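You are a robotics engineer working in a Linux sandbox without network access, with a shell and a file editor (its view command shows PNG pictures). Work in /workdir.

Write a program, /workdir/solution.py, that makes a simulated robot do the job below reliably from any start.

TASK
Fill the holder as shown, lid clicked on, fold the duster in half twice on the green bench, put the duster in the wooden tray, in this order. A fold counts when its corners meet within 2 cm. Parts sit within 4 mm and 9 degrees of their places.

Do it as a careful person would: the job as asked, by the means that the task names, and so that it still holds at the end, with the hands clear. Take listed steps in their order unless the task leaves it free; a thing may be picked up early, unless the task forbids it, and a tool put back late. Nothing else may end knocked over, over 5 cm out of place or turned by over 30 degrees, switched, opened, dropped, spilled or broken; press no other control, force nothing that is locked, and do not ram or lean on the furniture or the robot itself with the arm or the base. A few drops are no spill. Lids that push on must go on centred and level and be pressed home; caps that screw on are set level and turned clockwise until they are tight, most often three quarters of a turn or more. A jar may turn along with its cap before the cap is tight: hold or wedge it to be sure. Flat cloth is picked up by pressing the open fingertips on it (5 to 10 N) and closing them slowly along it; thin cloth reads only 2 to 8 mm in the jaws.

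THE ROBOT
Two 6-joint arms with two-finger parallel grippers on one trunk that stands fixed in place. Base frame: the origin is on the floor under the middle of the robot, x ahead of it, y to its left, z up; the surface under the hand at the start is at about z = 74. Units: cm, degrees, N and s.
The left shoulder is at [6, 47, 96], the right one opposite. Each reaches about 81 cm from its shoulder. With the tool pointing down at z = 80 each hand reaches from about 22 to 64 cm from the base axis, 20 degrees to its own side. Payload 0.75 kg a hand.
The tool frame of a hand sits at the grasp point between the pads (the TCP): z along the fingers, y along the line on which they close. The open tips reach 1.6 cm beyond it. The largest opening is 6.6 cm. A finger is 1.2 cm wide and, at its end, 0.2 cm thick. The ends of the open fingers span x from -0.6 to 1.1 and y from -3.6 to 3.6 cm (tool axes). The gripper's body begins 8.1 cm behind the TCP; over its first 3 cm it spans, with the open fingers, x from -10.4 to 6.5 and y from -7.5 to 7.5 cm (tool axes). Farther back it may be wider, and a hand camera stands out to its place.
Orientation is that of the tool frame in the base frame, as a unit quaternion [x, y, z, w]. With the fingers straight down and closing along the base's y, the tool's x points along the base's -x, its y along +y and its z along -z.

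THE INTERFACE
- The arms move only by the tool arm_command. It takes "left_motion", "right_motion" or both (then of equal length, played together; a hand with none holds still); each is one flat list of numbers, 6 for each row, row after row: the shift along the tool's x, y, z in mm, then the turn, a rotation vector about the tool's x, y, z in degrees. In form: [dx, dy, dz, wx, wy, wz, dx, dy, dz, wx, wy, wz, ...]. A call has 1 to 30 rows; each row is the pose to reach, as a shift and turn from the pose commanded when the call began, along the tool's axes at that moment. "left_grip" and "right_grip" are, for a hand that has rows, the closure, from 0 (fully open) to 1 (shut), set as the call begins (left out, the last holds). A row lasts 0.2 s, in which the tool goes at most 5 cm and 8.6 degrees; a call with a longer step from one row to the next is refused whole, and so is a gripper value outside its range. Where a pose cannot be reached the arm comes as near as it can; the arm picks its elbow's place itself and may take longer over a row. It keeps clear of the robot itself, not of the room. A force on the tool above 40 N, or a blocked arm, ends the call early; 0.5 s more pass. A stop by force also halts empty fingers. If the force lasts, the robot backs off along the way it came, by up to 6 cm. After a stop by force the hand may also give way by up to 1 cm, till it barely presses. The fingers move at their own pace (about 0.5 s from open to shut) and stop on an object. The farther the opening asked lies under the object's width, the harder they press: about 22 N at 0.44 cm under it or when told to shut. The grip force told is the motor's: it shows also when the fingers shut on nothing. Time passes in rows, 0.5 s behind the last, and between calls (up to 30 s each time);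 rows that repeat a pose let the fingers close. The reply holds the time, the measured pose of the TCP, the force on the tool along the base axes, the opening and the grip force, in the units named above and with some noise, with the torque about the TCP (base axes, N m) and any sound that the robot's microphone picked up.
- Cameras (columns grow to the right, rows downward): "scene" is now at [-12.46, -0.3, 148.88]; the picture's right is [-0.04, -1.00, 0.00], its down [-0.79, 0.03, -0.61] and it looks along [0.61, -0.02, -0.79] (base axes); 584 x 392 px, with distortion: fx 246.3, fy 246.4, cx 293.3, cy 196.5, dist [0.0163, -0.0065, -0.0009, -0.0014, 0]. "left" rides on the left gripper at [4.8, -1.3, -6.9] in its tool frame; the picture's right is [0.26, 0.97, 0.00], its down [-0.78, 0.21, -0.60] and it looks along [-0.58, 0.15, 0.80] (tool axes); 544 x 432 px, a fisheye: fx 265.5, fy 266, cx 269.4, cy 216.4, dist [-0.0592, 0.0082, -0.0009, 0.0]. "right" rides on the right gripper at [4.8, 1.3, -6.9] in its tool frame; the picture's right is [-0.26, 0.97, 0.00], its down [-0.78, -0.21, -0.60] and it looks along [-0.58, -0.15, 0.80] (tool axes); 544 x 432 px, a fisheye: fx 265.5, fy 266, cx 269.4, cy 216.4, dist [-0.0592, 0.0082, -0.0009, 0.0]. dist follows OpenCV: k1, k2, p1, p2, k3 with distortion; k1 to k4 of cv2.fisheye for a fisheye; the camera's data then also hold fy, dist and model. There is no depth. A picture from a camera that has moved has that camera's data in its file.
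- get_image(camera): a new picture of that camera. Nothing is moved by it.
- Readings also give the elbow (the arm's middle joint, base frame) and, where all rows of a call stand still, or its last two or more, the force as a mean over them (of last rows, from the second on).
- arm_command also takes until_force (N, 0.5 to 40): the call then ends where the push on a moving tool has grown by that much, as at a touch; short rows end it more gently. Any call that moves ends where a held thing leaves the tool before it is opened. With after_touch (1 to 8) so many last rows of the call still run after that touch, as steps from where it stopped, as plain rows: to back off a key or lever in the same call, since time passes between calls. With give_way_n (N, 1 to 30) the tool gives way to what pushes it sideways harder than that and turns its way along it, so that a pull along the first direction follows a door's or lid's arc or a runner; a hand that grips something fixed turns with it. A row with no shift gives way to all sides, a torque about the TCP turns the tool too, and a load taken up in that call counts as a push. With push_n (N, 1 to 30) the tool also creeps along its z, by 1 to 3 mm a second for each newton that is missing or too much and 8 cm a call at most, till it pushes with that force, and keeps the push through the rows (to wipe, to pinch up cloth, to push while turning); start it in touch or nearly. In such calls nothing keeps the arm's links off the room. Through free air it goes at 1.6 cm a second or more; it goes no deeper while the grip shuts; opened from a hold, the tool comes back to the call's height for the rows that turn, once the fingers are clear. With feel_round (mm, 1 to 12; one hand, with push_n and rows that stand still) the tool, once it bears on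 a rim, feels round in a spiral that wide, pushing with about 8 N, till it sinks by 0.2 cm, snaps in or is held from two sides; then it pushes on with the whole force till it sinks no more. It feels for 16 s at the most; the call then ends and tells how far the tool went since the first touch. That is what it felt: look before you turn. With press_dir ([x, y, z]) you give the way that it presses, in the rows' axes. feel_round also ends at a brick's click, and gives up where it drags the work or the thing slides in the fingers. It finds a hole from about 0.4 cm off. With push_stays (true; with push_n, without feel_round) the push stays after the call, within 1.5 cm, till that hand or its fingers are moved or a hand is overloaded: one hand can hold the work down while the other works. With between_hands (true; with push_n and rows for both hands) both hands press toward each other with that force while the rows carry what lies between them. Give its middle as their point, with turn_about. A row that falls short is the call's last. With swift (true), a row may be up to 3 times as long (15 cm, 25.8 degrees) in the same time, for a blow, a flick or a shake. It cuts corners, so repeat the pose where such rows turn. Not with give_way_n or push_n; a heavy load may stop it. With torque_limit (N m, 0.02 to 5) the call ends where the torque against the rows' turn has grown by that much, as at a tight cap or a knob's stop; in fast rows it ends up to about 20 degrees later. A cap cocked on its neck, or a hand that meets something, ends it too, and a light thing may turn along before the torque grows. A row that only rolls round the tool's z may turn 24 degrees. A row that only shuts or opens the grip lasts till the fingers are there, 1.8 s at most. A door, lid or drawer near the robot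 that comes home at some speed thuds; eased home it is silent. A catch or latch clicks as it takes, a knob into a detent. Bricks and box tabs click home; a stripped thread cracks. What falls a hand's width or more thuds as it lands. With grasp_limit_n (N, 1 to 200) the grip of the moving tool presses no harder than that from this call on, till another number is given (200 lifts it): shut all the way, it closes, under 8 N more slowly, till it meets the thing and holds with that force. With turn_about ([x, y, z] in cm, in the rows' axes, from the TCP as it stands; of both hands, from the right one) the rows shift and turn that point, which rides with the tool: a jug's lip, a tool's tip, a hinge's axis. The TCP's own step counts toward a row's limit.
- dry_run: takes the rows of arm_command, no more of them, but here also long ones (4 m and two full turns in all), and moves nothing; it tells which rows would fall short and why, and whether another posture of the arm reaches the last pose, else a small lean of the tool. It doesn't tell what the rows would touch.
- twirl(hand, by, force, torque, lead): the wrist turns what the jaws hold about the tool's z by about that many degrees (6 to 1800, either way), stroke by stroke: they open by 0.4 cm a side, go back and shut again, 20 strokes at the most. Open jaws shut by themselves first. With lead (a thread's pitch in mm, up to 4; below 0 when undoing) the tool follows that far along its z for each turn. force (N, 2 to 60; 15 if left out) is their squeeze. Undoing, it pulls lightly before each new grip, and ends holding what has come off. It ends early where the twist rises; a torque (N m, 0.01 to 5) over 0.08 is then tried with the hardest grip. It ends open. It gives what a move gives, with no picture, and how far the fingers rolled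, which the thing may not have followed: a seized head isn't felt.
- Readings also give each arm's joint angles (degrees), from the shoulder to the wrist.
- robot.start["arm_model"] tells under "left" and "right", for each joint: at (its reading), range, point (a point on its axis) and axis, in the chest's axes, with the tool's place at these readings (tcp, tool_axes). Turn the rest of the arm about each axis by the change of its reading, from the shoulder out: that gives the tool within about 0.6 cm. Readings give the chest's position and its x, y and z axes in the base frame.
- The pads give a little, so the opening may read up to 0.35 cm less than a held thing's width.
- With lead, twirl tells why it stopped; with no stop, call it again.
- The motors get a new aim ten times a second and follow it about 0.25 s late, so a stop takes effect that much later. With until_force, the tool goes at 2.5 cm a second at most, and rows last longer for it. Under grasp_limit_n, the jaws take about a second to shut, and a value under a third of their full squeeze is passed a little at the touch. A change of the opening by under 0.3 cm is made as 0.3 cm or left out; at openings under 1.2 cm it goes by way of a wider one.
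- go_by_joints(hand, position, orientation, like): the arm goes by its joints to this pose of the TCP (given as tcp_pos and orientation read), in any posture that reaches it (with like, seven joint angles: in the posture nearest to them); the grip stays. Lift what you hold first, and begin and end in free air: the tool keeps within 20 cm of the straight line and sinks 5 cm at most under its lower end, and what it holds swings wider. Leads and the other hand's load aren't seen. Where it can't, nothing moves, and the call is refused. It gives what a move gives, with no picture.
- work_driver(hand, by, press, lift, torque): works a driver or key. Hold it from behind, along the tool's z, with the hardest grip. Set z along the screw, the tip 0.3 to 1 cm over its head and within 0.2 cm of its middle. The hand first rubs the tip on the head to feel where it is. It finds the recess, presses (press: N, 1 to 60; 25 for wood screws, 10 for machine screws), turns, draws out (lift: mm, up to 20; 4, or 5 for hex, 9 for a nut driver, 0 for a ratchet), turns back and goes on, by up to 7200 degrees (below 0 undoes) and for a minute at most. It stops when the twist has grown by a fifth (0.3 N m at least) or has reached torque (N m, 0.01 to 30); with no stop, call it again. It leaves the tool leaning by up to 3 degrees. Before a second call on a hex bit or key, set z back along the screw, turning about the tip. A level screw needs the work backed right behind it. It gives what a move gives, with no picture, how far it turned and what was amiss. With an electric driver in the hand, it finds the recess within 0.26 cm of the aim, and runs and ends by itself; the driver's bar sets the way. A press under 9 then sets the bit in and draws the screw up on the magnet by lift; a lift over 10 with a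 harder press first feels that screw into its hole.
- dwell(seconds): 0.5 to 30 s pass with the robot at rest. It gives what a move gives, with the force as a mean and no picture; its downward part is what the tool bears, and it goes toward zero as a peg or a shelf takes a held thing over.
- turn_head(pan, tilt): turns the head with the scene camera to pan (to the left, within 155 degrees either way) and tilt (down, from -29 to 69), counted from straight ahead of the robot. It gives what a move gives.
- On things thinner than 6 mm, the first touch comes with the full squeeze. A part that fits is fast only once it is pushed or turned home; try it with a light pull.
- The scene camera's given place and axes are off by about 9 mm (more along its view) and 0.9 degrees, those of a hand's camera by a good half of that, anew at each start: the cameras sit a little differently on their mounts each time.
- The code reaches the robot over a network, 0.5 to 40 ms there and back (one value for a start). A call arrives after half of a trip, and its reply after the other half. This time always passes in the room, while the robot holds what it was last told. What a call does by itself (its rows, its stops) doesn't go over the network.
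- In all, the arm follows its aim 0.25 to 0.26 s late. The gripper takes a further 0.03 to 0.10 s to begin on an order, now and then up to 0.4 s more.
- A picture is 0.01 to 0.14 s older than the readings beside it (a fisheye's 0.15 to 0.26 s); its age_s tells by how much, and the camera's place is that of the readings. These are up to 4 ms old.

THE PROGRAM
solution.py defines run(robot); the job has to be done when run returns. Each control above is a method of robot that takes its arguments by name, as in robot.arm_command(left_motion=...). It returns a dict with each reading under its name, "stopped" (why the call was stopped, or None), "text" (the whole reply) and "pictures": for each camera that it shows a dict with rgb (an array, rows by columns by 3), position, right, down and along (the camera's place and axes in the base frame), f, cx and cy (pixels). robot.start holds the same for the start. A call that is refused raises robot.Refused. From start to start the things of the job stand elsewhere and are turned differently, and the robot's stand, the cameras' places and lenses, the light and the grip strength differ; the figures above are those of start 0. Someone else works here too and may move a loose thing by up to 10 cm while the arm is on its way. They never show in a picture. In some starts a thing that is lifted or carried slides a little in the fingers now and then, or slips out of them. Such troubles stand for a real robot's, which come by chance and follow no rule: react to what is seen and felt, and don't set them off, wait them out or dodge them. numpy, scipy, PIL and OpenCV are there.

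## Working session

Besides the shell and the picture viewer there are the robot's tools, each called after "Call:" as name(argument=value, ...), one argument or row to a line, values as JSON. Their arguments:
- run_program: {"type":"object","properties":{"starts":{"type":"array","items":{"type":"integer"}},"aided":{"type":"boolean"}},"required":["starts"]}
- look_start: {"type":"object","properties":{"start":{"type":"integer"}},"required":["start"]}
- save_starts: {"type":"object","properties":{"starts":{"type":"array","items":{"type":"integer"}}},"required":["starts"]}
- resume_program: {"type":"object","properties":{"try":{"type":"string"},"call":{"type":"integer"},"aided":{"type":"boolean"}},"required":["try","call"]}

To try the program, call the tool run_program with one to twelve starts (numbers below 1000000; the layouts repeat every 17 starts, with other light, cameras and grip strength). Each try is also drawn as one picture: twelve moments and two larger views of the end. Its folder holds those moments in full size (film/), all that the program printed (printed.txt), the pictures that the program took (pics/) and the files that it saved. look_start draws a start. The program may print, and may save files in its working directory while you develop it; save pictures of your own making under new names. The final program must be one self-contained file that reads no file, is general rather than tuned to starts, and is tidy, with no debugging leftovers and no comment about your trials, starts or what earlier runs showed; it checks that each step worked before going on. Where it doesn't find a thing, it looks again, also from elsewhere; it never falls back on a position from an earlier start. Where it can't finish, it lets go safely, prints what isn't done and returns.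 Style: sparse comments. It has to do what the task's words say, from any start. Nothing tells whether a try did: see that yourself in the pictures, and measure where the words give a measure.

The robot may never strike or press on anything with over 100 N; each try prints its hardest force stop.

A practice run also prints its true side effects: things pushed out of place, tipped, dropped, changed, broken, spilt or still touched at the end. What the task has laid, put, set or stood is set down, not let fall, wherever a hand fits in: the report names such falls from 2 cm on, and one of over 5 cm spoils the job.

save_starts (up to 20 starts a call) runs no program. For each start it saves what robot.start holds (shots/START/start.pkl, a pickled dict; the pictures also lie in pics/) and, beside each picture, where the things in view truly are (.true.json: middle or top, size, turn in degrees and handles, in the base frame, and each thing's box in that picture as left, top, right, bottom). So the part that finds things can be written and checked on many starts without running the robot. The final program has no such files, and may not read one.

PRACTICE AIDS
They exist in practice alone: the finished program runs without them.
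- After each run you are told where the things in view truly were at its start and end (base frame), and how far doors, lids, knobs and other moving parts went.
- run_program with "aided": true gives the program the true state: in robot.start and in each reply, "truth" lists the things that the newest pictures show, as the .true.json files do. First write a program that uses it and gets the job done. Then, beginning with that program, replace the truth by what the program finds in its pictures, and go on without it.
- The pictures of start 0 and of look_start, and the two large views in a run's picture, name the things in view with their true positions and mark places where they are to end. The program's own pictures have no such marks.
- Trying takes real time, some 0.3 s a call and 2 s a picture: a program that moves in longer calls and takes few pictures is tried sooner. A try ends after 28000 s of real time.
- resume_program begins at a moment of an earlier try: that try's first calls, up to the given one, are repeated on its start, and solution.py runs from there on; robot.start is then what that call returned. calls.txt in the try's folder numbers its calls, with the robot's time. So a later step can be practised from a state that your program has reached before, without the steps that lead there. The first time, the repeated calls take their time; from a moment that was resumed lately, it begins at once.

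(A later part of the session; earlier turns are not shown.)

```bash
cd /workdir && cat src/fold.py
```

```text
PINCH = 4.5
INSET = 2.3
LOOKOUT = Pose(-10.5 * UP)
LEANS = (0, 10, -10, 18, -18, 25, -25, 32, -32, 38, -38, 44, -44)
NEAREST = 21.5


def crease_between(left, right):
    """The frame of a fold line: midway between the spots, its y toward the left hand's."""
    return standing(*(left + right)[:2] / 2, heading(left - right) - 90)


def pinch_spots(edges, first=3.0, second=3.0):
    a, b = (edge.mean(0) for edge in edges)
    return np.array([a + first * unit(b - a), b + second * unit(a - b)])


def extents(corners):
    """The outline's length ahead and across."""
    sides = np.linalg.norm(corners - np.roll(corners, 1, 0), axis=1)
    return sides[::2].mean(), sides[1::2].mean()


class Folder:
    def __init__(self, cell):
        self.cell, self.rig = cell, cell.rig
        self.left, self.right = self.arms = cell.rig.arms
        self.hand, self.fist = hand_points(PINCH), hand_points(0.5)
        self.side = self.brink = self.view = self.packet = None
        self.heeled, self.horn = None, -1

    # ------------------------------------------------------------ planning

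    def is_free(self, frame, xs, ys):
        """Whether this rectangle lies on the bench, clear of what stands there."""
        spots = frame(lattice(xs, ys, [0.0], 1.0))
        bench = sample(self.view.likeness("green yellow straw"), self.view.project(spots))
        near = spots[:, 0] < spots[:, 0].min() + 4
        return (bench[near] > 0.3).mean() > 0.97 and self.cell.clearance([Pose(1.5 * UP)], spots) > 0.8

    def grips(self, arm, spot, frames, ways, *without):
        """Those ways (lean and yaw) to hold the fingertips at spot that the arm can keep through the frames."""
        body = self.hand[self.hand[:, 2] < -6]
        for lean, yaw in ways:
            tool = fingertips(spot, downward(yaw, lean))
            poses = [frames[0] @ tool @ LOOKOUT] + [frame @ tool for frame in frames]
            hands = [self.hand] * 2 + [self.fist] * (len(poses) - 3) + [self.hand]
            if tool(body)[:, 2].min() > 1.3 and arm.spans(poses) and \
                    all(self.cell.clearance([pose], hand, *without) > 1.3 for pose, hand in zip(poses, hands)) and arm.keeps_to(poses):
                yield tool

    def stations(self, crease, landing):
        """The frames that the fold line passes from the bench up, round and down again."""
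        drop = self.side / 2 - 2
        # The hem is drawn over the bench's edge, or else swept along the bench, so that all layers lie taut.
        x, z = (self.brink - 2.5, drop - 5) if self.brink - 1.5 > NEAREST else (NEAREST, drop + 0.8)
        start, end = np.array([x - landing.p[0], 0, z]), np.array([drop - 2, 0, 4.0])
        way = [landing @ Pose(start + (end - start) * (t, 0, t ** 1.8)) for t in np.linspace(0, 1, 5)]
        way.insert(0, way[0].at_height(BENCH + drop + 2.8))
        top = crease.shifted(4 * unit((way[0].p - crease.p) * (1, 1, 0))).at_height(way[0].p[2])
        return [crease, crease.shifted(6 * UP), top] + [top.toward(way[0], share) for share in (0.25, 0.5, 0.75)] + way

    def plan_hands(self, spots, frames, heeled=None):
        """Tool poses at two spots that keep the hands within reach and clear of each other through the frames."""
        ways = [itertools.product((15, 20, 25, 32), [yaw]) if arm is heeled else itertools.product(LEANS, (yaw, -yaw))
                for arm, yaw in zip(self.arms, (-90, 90))]
        options = [self.grips(arm, spot, frames, way) for arm, spot, way in zip(self.arms, frames[0].inverse()(spots), ways)]
        firsts = [next(choices, None) for choices in options]
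        if not all(firsts):
            return None
        options = [[first, *itertools.islice(choices, 8)] for first, choices in zip(firsts, options)]
        for ranks in sorted(itertools.product(*(range(len(choices)) for choices in options)), key=sum):
            pair = [choices[rank] for choices, rank in zip(options, ranks)]
            clouds = [[(tool @ back)(self.hand) for tool in pair] for back in (Pose(), LOOKOUT)]
            if all(cKDTree(a).query(b, distance_upper_bound=3.0)[0].min() > 3.0 for a, b in clouds):
                return {arm: frames[0] @ tool for arm, tool in zip(self.arms, pair)}

    def plan_fold(self, spots, landing, heeled=None):
        return self.plan_hands(spots, self.stations(crease_between(*spots), landing), heeled)

    def plan_second(self, near, far, horns=(-1, 1)):
        """For a strip with these long edges: the side that its spine ends on, the landing and the hands."""
        spots, quarter = pinch_spots([near, far], 0.5, 1.6), self.side / 4
        for horn in horns:
            heeled = self.arms[::-horn][0]
            if not self.plan_hands(spots[::-horn], [crease_between(*spots[::-horn])], heeled):
                continue
            for landing in (standing(near.mean(0)[0] + dx, y) for dx in (0, 2) for y in (5 * horn, 8 * horn, 2 * horn, -horn)):
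                if self.is_free(landing, (-2, 2 * quarter + 1), (-quarter - 1, quarter + 1)):
                    hands = self.plan_fold(spots[::-horn], landing, heeled)
                    if hands and self.plan_tow(landing @ Pose(quarter * AHEAD), horn * LEFT * (quarter - 2) + quarter * AHEAD):
                        return horn, landing, hands

    def landings(self):
        """Places for the first fold that leave the second one within reach."""
        half = self.side / 2
        places = sorted(itertools.product(np.arange(25, 44, 1.5), np.arange(-13, 13, 1.5)), key=lambda p: np.hypot(p[0] - 29.5, p[1] + 5))
        free = [standing(*p) for p in places if self.is_free(standing(*p), (-2, half + 1), (-half - 0.5, half + 0.5))]
        for horn, landing in itertools.product((-1, 1), free):
            # The strip never lands quite where it is meant to.
            strips = [[landing([[dx, half + dy, 0], [dx, dy - half, 0]]) + slip * AHEAD for dx in (0.5, half)] for slip, dy in ((1, -horn), (-0.5, 0))]
            if all(self.plan_second(*strip, (horn,)) for strip in strips):
                yield landing

    def plan_first(self, corners):
        """How far the duster must be drawn in first, the landing and the hands."""
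        landings = list(itertools.islice(self.landings(), 3))
        print("landings", [l.p[:2] for l in landings])
        for shift in [0 * AHEAD] + [turn([0, 0, way]) @ AHEAD * far for far in (3, 6, 9, 12) for way in (180, 155, 205, 135, 225)]:
            moved = corners + shift
            border = np.linspace(moved, np.roll(moved, 1, 0), 20).reshape(-1, 3)
            if shift.any() and (self.cell.clearance([Pose(3 * UP)], border) < 0.5 or not self.is_free(standing(*moved[:2].mean(0)[:2]), (1, 3), (-5, 5))):
                continue
            for landing in landings:
                hands = self.plan_fold(pinch_spots([moved[[0, 3]], moved[[1, 2]]]), landing)
                if hands:
                    return shift, landing, hands
        raise Trouble("the duster lies where the hands can't fold it")

    def plan_tow(self, packet, spot):
        """Tool poses that draw the packet into the tray by a spot on it; it follows like a trailer on its axle."""
        tray = self.cell.tray
        axle = standing(*(-0.16 * (self.side / 2) ** 2 * spot / (spot @ spot))[:2], heading(spot), 0)
        start, t = packet @ axle, np.linspace(0, 1, 25)[:, None]
        goals = [tray.pose @ Pose(R=turn([0, 0, yaw])) @ Pose(-1.3 * AHEAD) @ axle for yaw in range(0, 360, 90)]
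        far = np.linalg.norm(goals[0].p - start.p)
        for goal in sorted(goals, key=lambda g: abs(wrap(heading(g.R[:, 0]) - heading(g.p - start.p if far > 12 else start.R[:, 0]))))[:2]:
            handle = min(8.0, 0.3 * np.linalg.norm(goal.p - start.p))
            knots = np.array([start.p, start.p + handle * start.R[:, 0], goal.p - handle * goal.R[:, 0], goal.p])
            curve = np.hstack([(1 - t) ** 3, 3 * t * (1 - t) ** 2, 3 * t * t * (1 - t), t ** 3]) @ knots
            ways = np.hstack([(1 - t) ** 2, 2 * t * (1 - t), t * t]) @ np.diff(knots, axis=0)
            frames = [standing(*p[:2], heading(way)) @ axle.inverse() for p, way in zip(curve, ways)]
            outside = np.minimum.accumulate([tray.depth_outside(tray.pose.inverse()(frame(spot) + 1.5 * UP)) for frame in frames])
            rises = np.minimum(np.interp(outside, [1, 8], [7, 1.2]), np.interp(np.linalg.norm(curve - goal.p, axis=1), [0, 7], [1.5, 7]))
            frames = [packet] + [frame.shifted(rise * UP) for frame, rise in zip(frames, rises)]
            for tool in self.grips(self.right, spot, frames, itertools.product(LEANS, (90, -90)), tray):
                points = tray.pose.inverse()(np.concatenate([(frame @ tool)(hand_points(2.4)) for frame in frames]))
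                if (np.abs(np.abs(points[points[:, 2] < tray.height + 0.8, :2]).max(1) - tray.half[0] + 0.35) > 1.0).all():
                    return frames, tool

    # ------------------------------------------------------------ handling

    def bear(self, arm, tool, force=7.0):
        """Sets both fingertips on the cloth evenly and presses with the shoulder and elbow, which keeps them level."""
        rig = self.rig
        rig.go(arm, tool.shifted(1.2 * UP), within=0.2)
        if arm.pose.gap(tool)[0] > 2.5:
            raise Setback(f"the {arm.side} hand can't get to the duster")
        goal, trim, extra = tool.shifted(0.2 * UP), np.zeros(6), 1.0
        for attempt in range(7):
            q = arm.posture(goal, arm.q)
            if q is None:
                break
            pose, axes, points = arm.chain(q)
            lever = -np.cross(axes, pose.p - points)[:, 2]
            slack = DEAD_BAND * np.clip(lever / 8, -1, 1)
            lifted = arm.joint_path([goal.shifted(0.3 * UP)], q)[0] - slack
            load = extra * (lever * force / STIFFNESS + slack)
            rig.aim(arm, [lifted + trim] * (2 if attempt else 0) + [q + share * load + trim for share in (0.5, 0.8, 1, 1, 1)])
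            tilt = np.degrees(np.arcsin(arm.pose.R[2, 1]))
            if 0.6 * force < arm.force[2] < 1.6 * force and abs(tilt) < 0.22:
                break
            goal = goal.at_height(arm.pose.p[2])
            extra += 0.2 * (int(arm.force[2] < 0.6 * force) - int(arm.force[2] > 1.6 * force))
            gain = np.cross(axes, tool.R[:, 1])[:, 2] * (0, 0, 0, 1, 1, 0)
            trim -= 0.8 * tilt * gain / (gain @ gain)
        print('   bear', attempt, arm.pose.p - tool.p, 'tilt', tilt, 'F', arm.force)

    def sides(self, outline, middle, across):
        ends = [outline.crossing(middle, way) for way in (-across, across)]
        if any(end is None for end in ends):
            raise Setback("the duster's sides are not to be seen")
        return np.array(ends)

    def aim_at(self, arm, tool, edge, inward, depth):
        """The tool near an edge, midway between the borders on both sides as they run at that depth."""
        view = self.cell.look(arm)
        outline = Outline(view, self.cell.clutter())
        ends = self.sides(outline, edge.mean(0) + depth * inward, np.cross(UP, inward))
        rim = outline.crossing(ends.mean(0), -inward, 2.5)
        if rim is None:
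            raise Setback("the duster's edge is not to be seen")
        print(" ", arm.side, "ends", np.ravel(ends)[[0, 1, 3, 4]], np.linalg.norm(ends[1] - ends[0]), "rim", rim[:2])
        if arm is not self.heeled:
            return fingertips(rim + INSET * inward, tool.R)
        # At the open edge only the lower layer, which juts out, is pinched; the upper one rides on it.
        frame = standing(*rim[:2], heading(inward))
        lower, upper = layer_edges(view, frame, (-PINCH / 2, PINCH / 2))
        depths = lower + np.clip((upper - lower - 0.1) / 2, 0.3, 0.7)
        print("  band", lower, upper - lower)
        R = turn([0, 0, np.clip(np.degrees((depths[0] - depths[1]) / PINCH), -4, 4)]) @ tool.R
        return Pose(frame(depths.mean() * AHEAD) - R @ HEEL, R)

    def hover(self, tools):
        """Brings the hands over the duster, the second from its own side."""
        first, second = self.arms
        self.rig.grip(self.arms, PINCH)
        self.cell.travel(first, tools[first], floor=84)
        self.cell.travel(second, tools[second].shifted(-10 * LEFT), floor=84)
        self.rig.go(second, tools[second])

    def withdraw(self):
        self.rig.together({arm: [arm.pose.shifted(8 * UP), arm.pose.shifted(10 * UP + 7 * unit(arm.shoulder * (0, 1, 0)))] for arm in self.arms})
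        self.cell.park(*self.arms)

    def draw(self, edge, inward, shift):
        """Slides the duster by pressing both hands on it behind an edge; tells whether they could reach."""
        across = unit(np.cross(UP, inward))
        across *= np.sign(across[1])
        for depth in (5, 7, 9, 11):
            spots = edge.mean(0) + depth * inward + np.outer((10, -10), across)
            frame = crease_between(*spots)
            hands = self.plan_hands(spots, [frame, frame.shifted(shift), frame.shifted(shift + 10 * UP), frame.shifted(8 * UP)])
            if hands:
                self.hover({arm: tool.shifted(8 * UP) for arm, tool in hands.items()})
                self.rig.together({arm: [tool.shifted(1.5 * UP)] for arm, tool in hands.items()})
                for arm, tool in hands.items():
                    self.bear(arm, tool, 5.0)
                self.rig.together({arm: [arm.pose.shifted(shift * share - 0.4 * UP) for share in (0.1, 1)] for arm in self.arms}, step=0.7, pressing=True)
                SNAP(self, "drawn %s %s" % (self.left.force, self.right.force), ())
                self.withdraw()
                return True

    def fold(self, edges, landing, hands, depths):
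        """Pinches the fold line at both ends, lifts till the halves hang together and lays them down."""
        rig = self.rig
        spots = [hands[arm](FINGERTIP) for arm in self.arms]
        self.hover({arm: hands[arm] @ LOOKOUT for arm in self.arms})
        inwards = [unit(spots[1] - spots[0]), unit(spots[0] - spots[1])]
        tools = {arm: self.aim_at(arm, hands[arm], *row) for arm, *row in zip(self.arms, edges, inwards, depths)}
        crease = crease_between(*(tool(FINGERTIP) for tool in tools.values()))
        rig.together({arm: [tool @ Pose(-2.5 * UP)] for arm, tool in tools.items()})
        for arm in self.arms:
            self.bear(arm, tools[arm])
        if self.heeled: self.cell.look(self.heeled)
        rig.grip(self.arms, 0, grasp_limit_n=30)
        SNAP(self, "pinched", ())
        hands = {arm: crease.inverse() @ tool for arm, tool in tools.items()}
        frames = self.stations(crease, landing)

        def carry(frames):
            reply = rig.together({arm: [frame @ hands[arm] for frame in frames] for arm in self.arms})
            if reply["stopped"] or max(arm.pose.gap(frames[-1] @ hands[arm])[0] for arm in self.arms) > 2 or min(arm.width for arm in self.arms) < 0.08:
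                raise Setback("the duster is not in both hands")

        carry([crease.shifted(3 * UP)])
        if self.heeled: self.cell.look(self.heeled)
        carry(frames[1:-5])
        SNAP(self, "hanging", ())
        carry(frames[-5:])
        rig.grip(self.arms, 3.3)
        self.withdraw()

    def survey(self):
        self.view = self.cell.look()
        self.brink = self.brink or bench_edge(self.view)
        outline = Outline(self.view, self.cell.clutter())
        SNAP(self, "outline %s area %.0f ext %.1f %.1f\n    true" % (outline.corners[:, :2].round(1).tolist(), outline.area, *extents(outline.corners)), ())
        return outline.corners

    def fold_first(self):
        self.rig.call("turn_head", pan=0, tilt=52)
        for attempt in range(4):
            corners = self.survey()
            self.side = self.side or np.mean(extents(corners)) + 0.4
            shift, landing, hands = self.plan_first(corners)
            print("plan", shift, landing.p, DESC(hands))
            if not shift.any():
                return self.fold([corners[[0, 3]], corners[[1, 2]]], landing, hands, (2.5, 2.5))
            if not self.draw(corners[:2], unit(corners[3] - corners[0]), shift + unit(shift)):
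                break
        raise Trouble("the duster can't be drawn within reach")

    def fold_second(self):
        corners = self.survey()
        plan = self.plan_second(corners[:2], corners[2:])
        if not plan:
            raise Trouble("the folded duster lies where the hands can't fold it again")
        self.horn, landing, hands = plan
        print("plan", self.horn, landing.p, DESC(hands))
        self.heeled = self.arms[::-self.horn][0]
        self.fold([corners[:2], corners[2:]][::-self.horn], landing, hands, (2.0, 6.5)[::-self.horn])
        self.packet = landing @ Pose(self.side / 4 * AHEAD)

    def stow(self):
        cell, rig, arm = self.cell, self.rig, self.right
        corners = self.survey()
        sides = corners[[3, 2]] - corners[[0, 1]]
        yaw = heading(sides.sum(0) + np.cross(corners[0] + corners[3] - corners[1] - corners[2], UP))
        packet = standing(*corners.mean(0)[:2], heading(self.packet.R[:, 0]) + wrap(yaw - heading(self.packet.R[:, 0]), 90))
        way = packet.R @ (1, self.horn, 0)
        corner = corners[np.argmax(corners @ way)]
        offset = np.array([0.5, -2.0 * self.horn, 0])
        plan = self.plan_tow(packet, packet.inverse()(corner) + offset)
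        if not plan:
            raise Trouble("the folded duster lies where the hand can't draw it into the tray")
        rig.grip(arm, PINCH)
        cell.travel(arm, packet @ plan[1] @ LOOKOUT, floor=82)
        seen = Outline(cell.look(arm), cell.clutter(), BENCH + 1.0).corner(corner, way)
        print("corner", corner, seen, DESC({arm: packet @ plan[1]}))
        if seen is None:
            raise Setback("the duster's corner is not to be seen")
        tool = fingertips(seen + packet.R @ offset + 0.4 * UP, packet.R @ plan[1].R)
        rig.go(arm, tool.shifted(4 * UP), tool, step=1.2, within=0.15)
        rig.grip(arm, 0, grasp_limit_n=30)
        SNAP(self, "horn", ("right",))
        frames, tool = self.plan_tow(packet, packet.inverse()(seen) + offset) or plan
        reply = rig.go(arm, *[frame @ tool for frame in frames[1:]], step=2.0)
        SNAP(self, "towed", ())
        rig.grip(arm, 2.4)
        rig.go(arm, arm.pose.shifted(10 * UP))
        cell.look(arm)
        cell.park(arm)
        rig.call("turn_head", pan=-25, tilt=48)
        corners = self.survey()
        print("in tray", cell.tray.pose.inverse()(corners)[:, :2].round(1).tolist())
```

```bash
cd /workdir && cat src/cloth.py src/main.py src/dev.py src/g.py src/t_b1.py src/t_all.py src/t_fold.py
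```

```text
# ---------------------------------------------------------------- the duster

FINGERTIP = np.array([0.3, 0.0, TIP])
HEEL = np.array([0.78, 0.0, TIP])
STIFFNESS = 700.0


class Outline:
    """The duster's border as one view shows it, taken as lying at the height z."""

    def __init__(self, view, others, z=BENCH + 0.15):
        spacing = 0.125 if view.arm else 0.25
        xs, ys = np.arange(12, 90, spacing), np.arange(-76, 42, spacing)
        grid = np.dstack([*np.meshgrid(xs, ys), np.full((len(ys), len(xs)), z)])
        pixels = view.project(grid)
        seen = sample(view.free & (1 - covered(view, others)), pixels, cv2.INTER_NEAREST)
        yellow = seen * sample(view.tones @ np.float32([-0.6, 1, 0]), pixels)
        sure = (yellow > 0.27) & (sample(view.likeness("yellow"), pixels) > 0.5)
        mask = (yellow > 0.15) | (yellow > 0.07) & (sample(view.likeness("sheen"), pixels) > 0.5)
        mask = cv2.morphologyEx(mask.astype(np.uint8), cv2.MORPH_OPEN, np.ones((3, 3), np.uint8))
        count, labels = cv2.connectedComponents(mask)
        votes = np.bincount(labels[sure & (mask > 0)], minlength=count)
        if votes.max() * spacing ** 2 < 15:
            raise Setback("the duster is not to be seen")
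        mask = (votes > (0.05 if view.arm else 0.99) * votes.max())[labels].astype(np.uint8)
        contours = cv2.findContours(mask, cv2.RETR_EXTERNAL, cv2.CHAIN_APPROX_NONE)[0]
        columns, rows = np.vstack(contours)[:, 0].T
        self.points = grid[rows, columns] * (1, 1, 0) + BENCH * UP
        self.clear = cv2.erode(seen, np.ones((7, 7), np.uint8))[rows, columns] > 0
        self.area = sum(cv2.contourArea(contour) for contour in contours) * spacing ** 2
        centre, _, angle = cv2.minAreaRect(self.points[:, :2].astype(np.float32))
        local = standing(*centre, wrap(angle, 90)).inverse()(self.points)
        # Near left, near right, far right, far left.
        self.corners = self.points[[np.argmax(local @ (x, y, 0)) for x, y in ((-1, 1), (-1, -1), (1, -1), (1, 1))]]

    def corner(self, guess, way, reach=5.0):
        """The border's farthest point along way, near guess; None where it is hidden."""
        near = np.flatnonzero(np.linalg.norm(self.points - guess, axis=1) < reach)
        if len(near):
            best = near[np.argmax(self.points[near] @ way)]
            if self.clear[best] and np.linalg.norm(self.points[best] - guess) < reach - 0.3:
                return self.points[best]

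    def crossing(self, origin, way, width=1.5):
        """Where a ray from a point inside leaves the border for good; None where that is hidden."""
        rays = self.points - origin
        along = rays @ way
        near = (np.abs(np.cross(rays, way)[:, 2]) < width) & (along > 0)
        if near.any():
            near &= self.clear & (along > along[near].max() - 1.5)
        return origin + way * np.median(along[near]) if near.sum() > 3 else None


def layer_edges(view, frame, places):
    """How far along the frame's x the lower and the upper layer begin, at these places along its y."""
    step = 0.05
    xs, ys = np.arange(-1.5, 3.5, step), np.arange(-4, 4.01, 0.1)
    pixels = view.project(frame(np.dstack([*np.meshgrid(xs, ys), np.full((len(ys), len(xs)), 0.1)])))
    yellow = sample(view.tones @ np.float32([-0.6, 1, 0]), pixels)
    lower = xs[np.argmax(yellow > 0.5 * np.median(yellow[:, -20:]), 1)]
    lower = np.polyval(np.polyfit(ys, lower, 4), ys)
    # The upper layer's edge shows as a thin dark line.
    light = np.log(sample(view.lens["rgb"][..., :2].astype(np.float32).sum(2), pixels) + 20)
    dark = np.minimum(np.roll(light, 4, 1), np.roll(light, -4, 1)) - light
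    dark[(xs < lower[:, None] + 0.3) | (xs > xs[-5])] = 0
    lines = [x + slope * ys for x in xs[20:-15] for slope in np.arange(-0.14, 0.15, 0.02)]
    scores = [dark[np.arange(len(ys)), np.clip(np.searchsorted(xs, line), 0, len(xs) - 1)].mean() for line in lines]
    upper = lines[np.argmax(scores)] if max(scores) > 0.022 else lower
    return np.interp(places, ys, lower), np.interp(places, ys, upper)


def bench_edge(view):
    """How far ahead the bench begins."""
    xs, ys = np.arange(12, 45, 0.25), np.arange(-20, 16)
    green = sample(view.likeness("green yellow"), view.project(np.dstack([*np.meshgrid(xs, ys), np.full((len(ys), len(xs)), BENCH)])))
    return xs[np.argmax(np.cumsum((0.5 - green).mean(0)))]


def fingertips(spot, R):
    return Pose(spot - R @ FINGERTIP, R)


# ---------------------------------------------------------------- the job

# Where a hand looks from: x, y and z from the landmark, yaw and lean.
RIGHT_AT_TRAY = [(-4, 0, 26, 0, -10), (-4, 10, 22, -40, 0), (-4, -10, 22, 40, 0), (0, 4, 20, -90, 0), (-16, 0, 16, 0, 15), (-4, 18, 16, -80, 20)]
RIGHT_AT_HOLDER = [(-8, -24, 16, 80, 25), (-16, -20, 18, 50, 25)]
LEFT_AT_HOLDER = OVERVIEW + [(-2, -4, 17, 80, 0), (-4, 4, 17, -60, 0)]
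LEFT_AT_TRAY = [(-8, 30, 18, -80, 25)]


def prepare(cell):
    rig = cell.rig
    cell.take_stock()
    cell.calibrate(rig.right, (cell.tray, RIGHT_AT_TRAY), (cell.holder, RIGHT_AT_HOLDER))
    cell.park(rig.right)
    return cell.calibrate(rig.left, (cell.holder, LEFT_AT_HOLDER), (cell.tray, LEFT_AT_TRAY))[:len(LEFT_AT_HOLDER)]


# ---- development only
import pickle, time
STATE = ''
np.set_printoptions(precision=2, suppress=True, linewidth=200)


class Spy:
    def __init__(self, robot):
        self._r = robot; self.start = robot.start; self.Refused = robot.Refused
        self.state = None; self.log = []; self.truth = {}; self.n = 0; self.note(robot.start)

    def note(self, r):
        for t in r.get("truth") or []:
            self.truth[t["name"] + ("_top" if "top" in t else "")] = t

    def __getattr__(self, name):
        def f(**kw):
            r = getattr(self._r, name)(**kw); self.n += 1
            self.note(r)
            self.log.append((name, kw, {k: v for k, v in r.items() if k != "text"}))
            extra = {k: v for k, v in r.items() if v is not None and not k.startswith(("stops so far", "stopped in", "left_", "right_", "chest", "head", "left j", "right j")) and k not in ("t", "text", "truth", "pictures", "taken")}
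            if extra: print("   #%d" % self.n, str(extra).replace("the force on the tool changed by as much as was asked", "touch").split("; the commanded")[0].replace("{'stopped': ", ""), extra.get("heard", ""))
            return r
        return f

    def save(self):
        pickle.dump(dict(start=self.start, log=self.log, state=self.state), open("log.pkl", "wb"))


import builtins
def print(*a, **k):
    with open("debug.txt", "a") as f: builtins.print(*[round(float(x), 2) if isinstance(x, (float, np.floating)) else x for x in a], file=f)
    if a and str(a[0]).startswith(("TROUBLE", "Not done", "Done")): builtins.print(*a)


NAMES = {'tin': 'polish tin', 'lid': 'red lid', 'bottle': 'lemon oil bottle', 'brush': 'round wax brush', 'pale stick': 'pale filler stick', 'dark stick': 'dark filler stick'}


def DEV(f, part):
    T = f.cell.robot.truth
    if NAMES[part.name] not in T or "green bench_top" not in T: return "#%d" % f.cell.robot.n
    t = T[NAMES[part.name]]; b = T["green bench_top"]["top"]
    x, y, _ = Holder.sockets.get(part.name, Holder.sockets["tin"])
    return "#%d true %s tilt %s" % (f.cell.robot.n, np.array(t["centre"]) - [b[0] - 10 + x, b[1] + 34 + y, 74 + part.height / 2], t.get("tilt"))


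def dump_state(cell, name="state.pkl"):
    P = lambda p: None if p is None else (p.p, p.R)
    r = cell.rig.call("dwell", seconds=0.5)
    pickle.dump(dict(start=cell.robot.state["start"] if cell.robot.state else cell.robot.start, t=r["t"], key=r["left_tcp_pos"] + r["right_tcp_pos"], n=cell.robot.n, x=cell.survey.x,
                     arms=[(a.offsets, P(a.eye), a.lag) for a in cell.rig.arms],
                     bodies=[P(b.pose) for b in (cell.holder, cell.tray, cell.leaflet, *cell.parts)]), open(name, "wb"))
    builtins.print("state", name, cell.robot.n)


def load_state(spy, S=None):
    import glob
    now = spy.start
    if S is None and STATE: S = pickle.load(open("/workdir/states/%s.pkl" % STATE, "rb"))
    if S is None:
        all = [pickle.load(open(f, "rb")) for f in glob.glob("/workdir/states/*.pkl")]
        S = min(all, key=lambda S: abs(S["t"] - now["t"]) + np.abs(np.array(S["key"]) - (now["left_tcp_pos"] + now["right_tcp_pos"])).sum())
    spy.start = S["start"]; spy.state = S
    cell = Cell(spy)
    cell.survey = Survey(cell.rig.arms); cell.survey.x = S["x"]
    for a, (o, e, lag) in zip(cell.rig.arms, S["arms"]):
        a.offsets, a.eye, a.lag = o, Pose(*e), lag
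        a.read(now)
    for b, p in zip((cell.holder, cell.tray, cell.leaflet, *cell.parts), S["bodies"]):
        b.pose = p and Pose(*p)
    spy.start = now
    return cell


def SNAP(f, tag, cams):
    spy = f.cell.robot
    if "duster" not in spy.truth: return print(spy.n, tag)
    if not tag.startswith("outline"):
        for c in cams or ("scene",): spy.get_image(camera=c)
    d = spy.truth["duster"]; C = np.array(d["own_corners"]); D = np.linalg.norm(C[:, None] - C, axis=2)
    pairs = min((max(D[0, 3], D[1, 2]), max(D[0, 1], D[2, 3])))
    print(spy.n, tag, str(C.tolist()).replace(", 74.1]", "]").replace(", ", ","), "top", d["top_z"], "w", f.left.width, f.right.width, "pairs %.1f all %.1f" % (pairs, D.max()))


def DESC(hands):
    return [(round(heading(-t.R[:, 0])), round(np.degrees(np.arcsin(-t.R[2, 0])))) for t in hands.values()]

def G(f, tag, cams=('scene',)):
    spy = f.cell.robot
    for c in cams: spy.get_image(camera=c)
    d = spy.truth['duster']; C = np.array(d['own_corners']); D = np.linalg.norm(C[:, None] - C, axis=2)
    print(spy.n, tag, 'x', C[:, 0], 'y', C[:, 1], 'z', C[:, 2] - 74, 'top %.1f' % (d['top_z'] - 74), 'w', f.left.width, f.right.width, 'take %.1f %.1f' % (34.4 - D[0, 1], 34.2 - D[2, 3]), 'all %.1f' % D.max())


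class Lay:
    def __init__(self, lab, f, y=-5):
        self.lab, self.f, self.y = lab, f, y
        L, R = lab.L, lab.R
        tips = [a.pose(FINGERTIP) for a in (L, R)]
        cr = crease_between(*tips).at_height(np.mean(tips, 0)[2]); self.hands = {a: cr.inverse() @ a.pose for a in (L, R)}
        self.E = lab.cell.holder.pose.p[0] - 31

    def log(self, tag, cam='scene'):
        lab = self.lab; lab.spy.get_image(camera=cam)
        d = lab.spy.truth['duster']; C = np.array(d['own_corners']); D = np.linalg.norm(C[:, None] - C, axis=2)
        print(lab.spy.n, tag, 'c3', C[3], 'x', (C - C[3])[:3, 0], 'y', (C - C[3])[:3, 1], 'z', (C - C[3])[:3, 2], 'all %.1f' % D.max(), 'w', lab.L.width, lab.R.width, 'top %.1f' % (d['top_z'] - 74))

    def to(self, *pts, snap=True):
        self.lab.rig.together({a: [Pose([p[0], self.y, BENCH + p[1]], turn([0, p[2] if len(p) > 2 else 0, p[3] if len(p) > 3 else 0])) @ h for p in pts] for a, h in self.hands.items()})
        if snap: self.log(np.round(pts[-1], 1))

    def again(self, x): self.to((40, 9), (34, 18.5), (x, 18))

    def drag(self, h=4):
        E = self.E
        self.to((E - 2.5, 18), (E - 2.5, 10), (E + 3, 9), (E + 9, 7.5), (43, h))


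def hold2(lab, f, stroke=1.3, inset=1.2, far_inset=3.0, lean=None, spread=0.0, opening=None, asides=(-0.35, -0.1)):
    rig = lab.rig
    corners = f.survey()
    horn, landing, hands = f.plan_second(corners[:2], corners[2:]); print(horn, landing.p, DESC(hands))
    near, far = f.arms[::-horn]
    if lean is not None: hands[near] = fingertips(hands[near](FINGERTIP), downward(heading(-hands[near].R[:, 0]), lean))
    edges = [corners[:2], corners[2:]][::-horn]; insets = [(inset, 2.0, asides[0]), (far_inset, 6.5, asides[1])][::-horn]
    spots = [hands[arm](FINGERTIP) for arm in f.arms]
    f.hover({arm: hands[arm] @ LOOKOUT for arm in f.arms})
    if opening: rig.grip(f.arms, opening)
    inwards = [unit(spots[1] - spots[0]), unit(spots[0] - spots[1])]
    spots = [f.aim_at(*row, *how) for *row, how in zip(f.arms, edges, inwards, insets)]
    tools = {arm: fingertips(spot, hands[arm].R) for arm, spot in zip(f.arms, spots)}
    inward = dict(zip(f.arms, inwards))
    if stroke:
        rig.go(far, tools[far] @ Pose(-2.5 * UP)); f.bear(far, tools[far], 5)
        before = far.pose.p
        rig.together({far: [far.pose.shifted(-stroke * share * inward[far] - 0.25 * UP) for share in (0.1, 1)]}, step=0.4, pressing=True)
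        print('stroked', far.pose.p - before, far.force); G(f, 'stroked', (near.side,))
        tools[far] = tools[far].shifted((far.pose.p - before) * (1, 1, 0))
        rig.go(far, far.pose.shifted(1.5 * UP))
    rig.together({arm: [tool @ Pose(-2.5 * UP)] for arm, tool in tools.items()})
    for arm in f.arms: f.bear(arm, tools[arm])
    G(f, 'borne', (near.side,))
    rig.grip(f.arms, 0, grasp_limit_n=30)
    G(f, 'pinched', (near.side,))
    crease = crease_between(*[tools[a](FINGERTIP) for a in f.arms])
    hands = {arm: crease.inverse() @ tool.shifted(-spread / 2 * inward[arm]) for arm, tool in tools.items()}
    frames = f.stations(crease, landing)
    def carry(frames): rig.together({arm: [frame @ hands[arm] for frame in frames] for arm in f.arms})
    carry([crease.shifted(6 * UP)]); G(f, 'up6', ('left', 'right'))
    carry(frames[2:-6])
    y = Lay(lab, f, landing.p[1]); y.log('hanging')
    return y


def P(f, tag, cams=('scene',)):
    """corners in the packet's frame, from corner 3"""
    spy = f.cell.robot
    for c in cams: spy.get_image(camera=c)
    d = spy.truth['duster']; C = np.array(d['own_corners']); D = np.linalg.norm(C[:, None] - C, axis=2)
    yaw = heading(C.mean(0) - d['centre']) - 135
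    Q = (C - C[3]) @ turn([0, 0, yaw])
    print(spy.n, tag, 'yaw %.0f' % wrap(yaw), 'x', Q[:3, 0].round(1), 'y', Q[:3, 1].round(1), 'z', Q[:3, 2].round(1), 'all %.1f' % D.max(), 'w', f.left.width, f.right.width, 'top %.1f' % (d['top_z'] - 74))


def tow(lab, f, mode, offset, wide=PINCH, lift=0.4):
    cell, rig, arm = f.cell, f.rig, f.right
    f.horn = -1
    corners = f.survey()
    packet = standing(corners[:2, 0].mean() + 8.6, corners[:, 1].mean())
    way = np.array([1., -1, 0]); corner = corners[2]
    rig.grip(arm, wide)
    cell.travel(arm, fingertips(corner + (-2, 2, 0), downward(90)) @ LOOKOUT, floor=82)
    view = cell.look(arm)
    o = Outline(view, cell.clutter(), BENCH + 1.0)
    seen = o.corner(corner, way)
    if mode == 'mid':
        spot = o.crossing(packet.p + offset[1] * LEFT, AHEAD) + offset[0] * AHEAD
    else:
        spot = seen + offset
    yaw = 45 if mode == 'diag' else 90
    tool = fingertips(spot + lift * UP, downward(yaw))
    print('packet', packet.p, 'seen', seen, 'spot', spot)
    P(f, 'before', ())
    rig.go(arm, tool.shifted(5 * UP), tool, step=1.2, within=0.15)
    P(f, 'down', ('right',))
    rig.grip(arm, 0, grasp_limit_n=30)
    P(f, 'shut', ('right',))
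    local = packet.inverse()(spot)
    frames, _ = f.plan_tow(packet, local)
    held = packet.inverse() @ tool.shifted(-lift * UP)
    for a, b in ((1, 8), (8, 14), (14, 20), (20, 26)):
        rig.go(arm, *[frame @ held for frame in frames[a:b]], step=2.0)
        P(f, 'tow %s' % (arm.pose.p - BENCH * UP).round(0), ('right',))
    rig.grip(arm, 2.4)
    rig.go(arm, arm.pose.shifted(10 * UP))
    P(f, 'end', ('right',))


def H(f, tag, cams=('scene',)):
    spy = f.cell.robot
    for c in cams: spy.get_image(camera=c)
    d = spy.truth['duster']; C = np.array(d['own_corners']); D = np.linalg.norm(C[:, None] - C, axis=2); Q = C - C[3]
    S = lambda v: ' '.join('%.1f' % a for a in v); print(spy.n, tag, 'c3', S(C[3]), 'x', S(Q[:3, 0]), 'y', S(Q[:3, 1]), *(('z', S(Q[:3, 2])) if np.abs(Q[:, 2]).max() > 0.4 else ()), 'all %.1f' % D.max(), *(('w', f.left.width, f.right.width) if tag[:3] in 'pin han' else ()))


def regrip(f, arm, goal, wide=4.5, rise=2.0):
    rig = f.rig
    rig.grip(arm, wide)
    rig.go(arm, arm.pose.shifted(rise * UP), goal.shifted(rise * UP), goal, step=1.0, within=0.15)
    f.cell.look(arm)
    rig.grip(arm, 0, grasp_limit_n=30)


def second(lab, far_inset=2.3, near_in=1.5, lift=0.3, far_down=0, low=0.3):
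    global INSET
    f = Folder(lab.cell); f.side = 34.3; rig = f.rig; L, R = f.arms
    corners = f.survey()
    f.horn, landing, hands = f.plan_second(corners[:2], corners[2:]); f.heeled = L
    INSET = far_inset
    spots = [hands[arm](FINGERTIP) for arm in f.arms]
    f.hover({arm: hands[arm] @ LOOKOUT for arm in f.arms})
    inwards = [unit(spots[1] - spots[0]), unit(spots[0] - spots[1])]
    tools = {arm: f.aim_at(arm, hands[arm], *row) for arm, *row in zip(f.arms, [corners[:2], corners[2:]], inwards, (2.0, 6.5))}
    rig.together({arm: [tool @ Pose(-2.5 * UP)] for arm, tool in tools.items()})
    for arm in f.arms: f.bear(arm, tools[arm])
    rig.grip(f.arms, 0, grasp_limit_n=30)
    H(f, 'pinched', ('left', 'right'))
    rig.together({arm: [tool.shifted(lift * UP)] for arm, tool in tools.items()})
    if near_in:
        tools[L] = tools[L].shifted(near_in * inwards[0] + low * UP)
        regrip(f, L, tools[L])
        tools[R] = tools[R].shifted(lift * UP)
    if far_down:
        tools[R] = tools[R].shifted(-far_down * UP)
        regrip(f, R, tools[R], 3.5, 0.3)
    H(f, 'regripped', ('left', 'right'))
    crease = crease_between(*(tool(FINGERTIP) for tool in tools.values()))
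    hands = {arm: crease.inverse() @ tool.at_height(tool.p[2] - min(t(FINGERTIP)[2] for t in tools.values()) + BENCH) for arm, tool in tools.items()}
    frames = f.stations(crease, landing)
    carry = lambda frames: rig.together({arm: [frame @ hands[arm] for frame in frames] for arm in f.arms})
    carry([crease.shifted((3 + lift) * UP)]); H(f, 'up', ('left', 'right'))
    carry(frames[1:-5]); H(f, 'hanging')
    carry(frames[-5:]); H(f, 'laid')
    rig.grip(f.arms, 3.3); f.withdraw(); H(f, 'released')
    return f


def run(robot):
    global INSET
    spy = Spy(robot); t0 = time.time()
    try:
        cell = Cell(spy)
        views = prepare(cell)
        cell.park(cell.rig.left)
        dump_state(cell, 'filled.pkl'); print('time', time.time() - t0)
        f = Folder(cell)
        f.fold_first(); dump_state(cell, 'f1.pkl')
        rig = f.rig; L, R = f.arms
        corners = f.survey()
        f.horn, landing, hands = f.plan_second(corners[:2], corners[2:]); f.heeled = L
        INSET = 1.1
        print('plan', DESC(hands), f.brink)
        spots = [hands[arm](FINGERTIP) for arm in f.arms]
        f.hover({arm: hands[arm] @ LOOKOUT for arm in f.arms})
        inwards = [unit(spots[1] - spots[0]), unit(spots[0] - spots[1])]
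        tools = {arm: f.aim_at(arm, hands[arm], *row) for arm, *row in zip(f.arms, [corners[:2], corners[2:]], inwards, (2.0, 6.5))}
        rig.together({arm: [tool @ Pose(-2.5 * UP)] for arm, tool in tools.items()})
        for arm in f.arms: f.bear(arm, tools[arm])
        cell.look(L); cell.look(R)
        rig.grip(f.arms, 0, grasp_limit_n=30)
        H(f, 'pinched', ('left', 'right'))
        crease = crease_between(*(tool(FINGERTIP) for tool in tools.values()))
        hands = {arm: crease.inverse() @ tool for arm, tool in tools.items()}
        frames = f.stations(crease, landing)
        carry = lambda frames: rig.together({arm: [frame @ hands[arm] for frame in frames] for arm in f.arms})
        carry([crease.shifted(3 * UP)]); cell.look(L); cell.look(R)
        carry(frames[1:-5]); H(f, 'hanging', ('left', 'right', 'scene'))
        y, X = landing.p[1], landing.p[0] + 13
        at = lambda x, z, tilt=0: Pose([x, y, BENCH + z], turn([0, tilt, 0]))
        if f.brink > 23:
            carry(frames[-5:]); H(f, 'edge4')
            carry([at(X + 1, 1.5)]); H(f, 'edge1.5')
            carry([at(X - 2, 10), at(X - 8, 19), at(21.5, 19)]); H(f, 'hanging')
        ramp = [at(21.5 + (X - 21.5) * t, 16 - 12 * t ** 1.8) for t in np.linspace(0, 1, 5)]
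        if f.brink > 26: ramp = [at(31 + (X + 1 - 31) * t, 16 - 12 * t ** 1.8) for t in np.linspace(0, 1, 5)]; carry([at(31, 19)])
        elif f.brink > 23: ramp = [at(26 + (X + 1 - 26) * t, 16 - 12 * t ** 1.8) for t in np.linspace(0, 1, 5)]; carry([at(26, 19)])
        carry(ramp); H(f, 'ramp4')
        carry([ramp[-1].shifted((1, 0, -2.5))]); H(f, 'ramp1.5')
        rig.grip(f.arms, 3.3); f.withdraw(); H(f, 'released')
        dump_state(cell, 'f2.pkl')
    except Trouble as e:
        print("TROUBLE", e)
    finally:
        print('time', time.time() - t0)
        spy.save()


def run(robot):
    spy = Spy(robot); t0 = time.time()
    try:
        cell = Cell(spy)
        views = prepare(cell)
        try: Filler(cell).fill(views)
        except Trouble as e: print("TROUBLE", e)
        cell.park(cell.rig.left)
        dump_state(cell, 'filled.pkl'); print('time', time.time() - t0)
        f = Folder(cell)
        f.fold_first(); dump_state(cell, 'f1.pkl')
        f.fold_second(); dump_state(cell, 'f2.pkl')
        f.stow()
    except Trouble as e:
        print("TROUBLE", e)
    finally:
        print('time', time.time() - t0)
        spy.save()


def run(robot):
    spy = Spy(robot); t0 = time.time()
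    try:
        cell = Cell(spy)
        views = prepare(cell)
        cell.park(cell.rig.left)
        dump_state(cell, 'filled.pkl'); print('time', time.time() - t0)
        f = Folder(cell)
        f.fold_first(); dump_state(cell, 'f1.pkl')
        f.fold_second(); dump_state(cell, 'f2.pkl')
        f.stow()
    except Trouble as e:
        print("TROUBLE", e)
    finally:
        print('time', time.time() - t0)
        spy.save()
```

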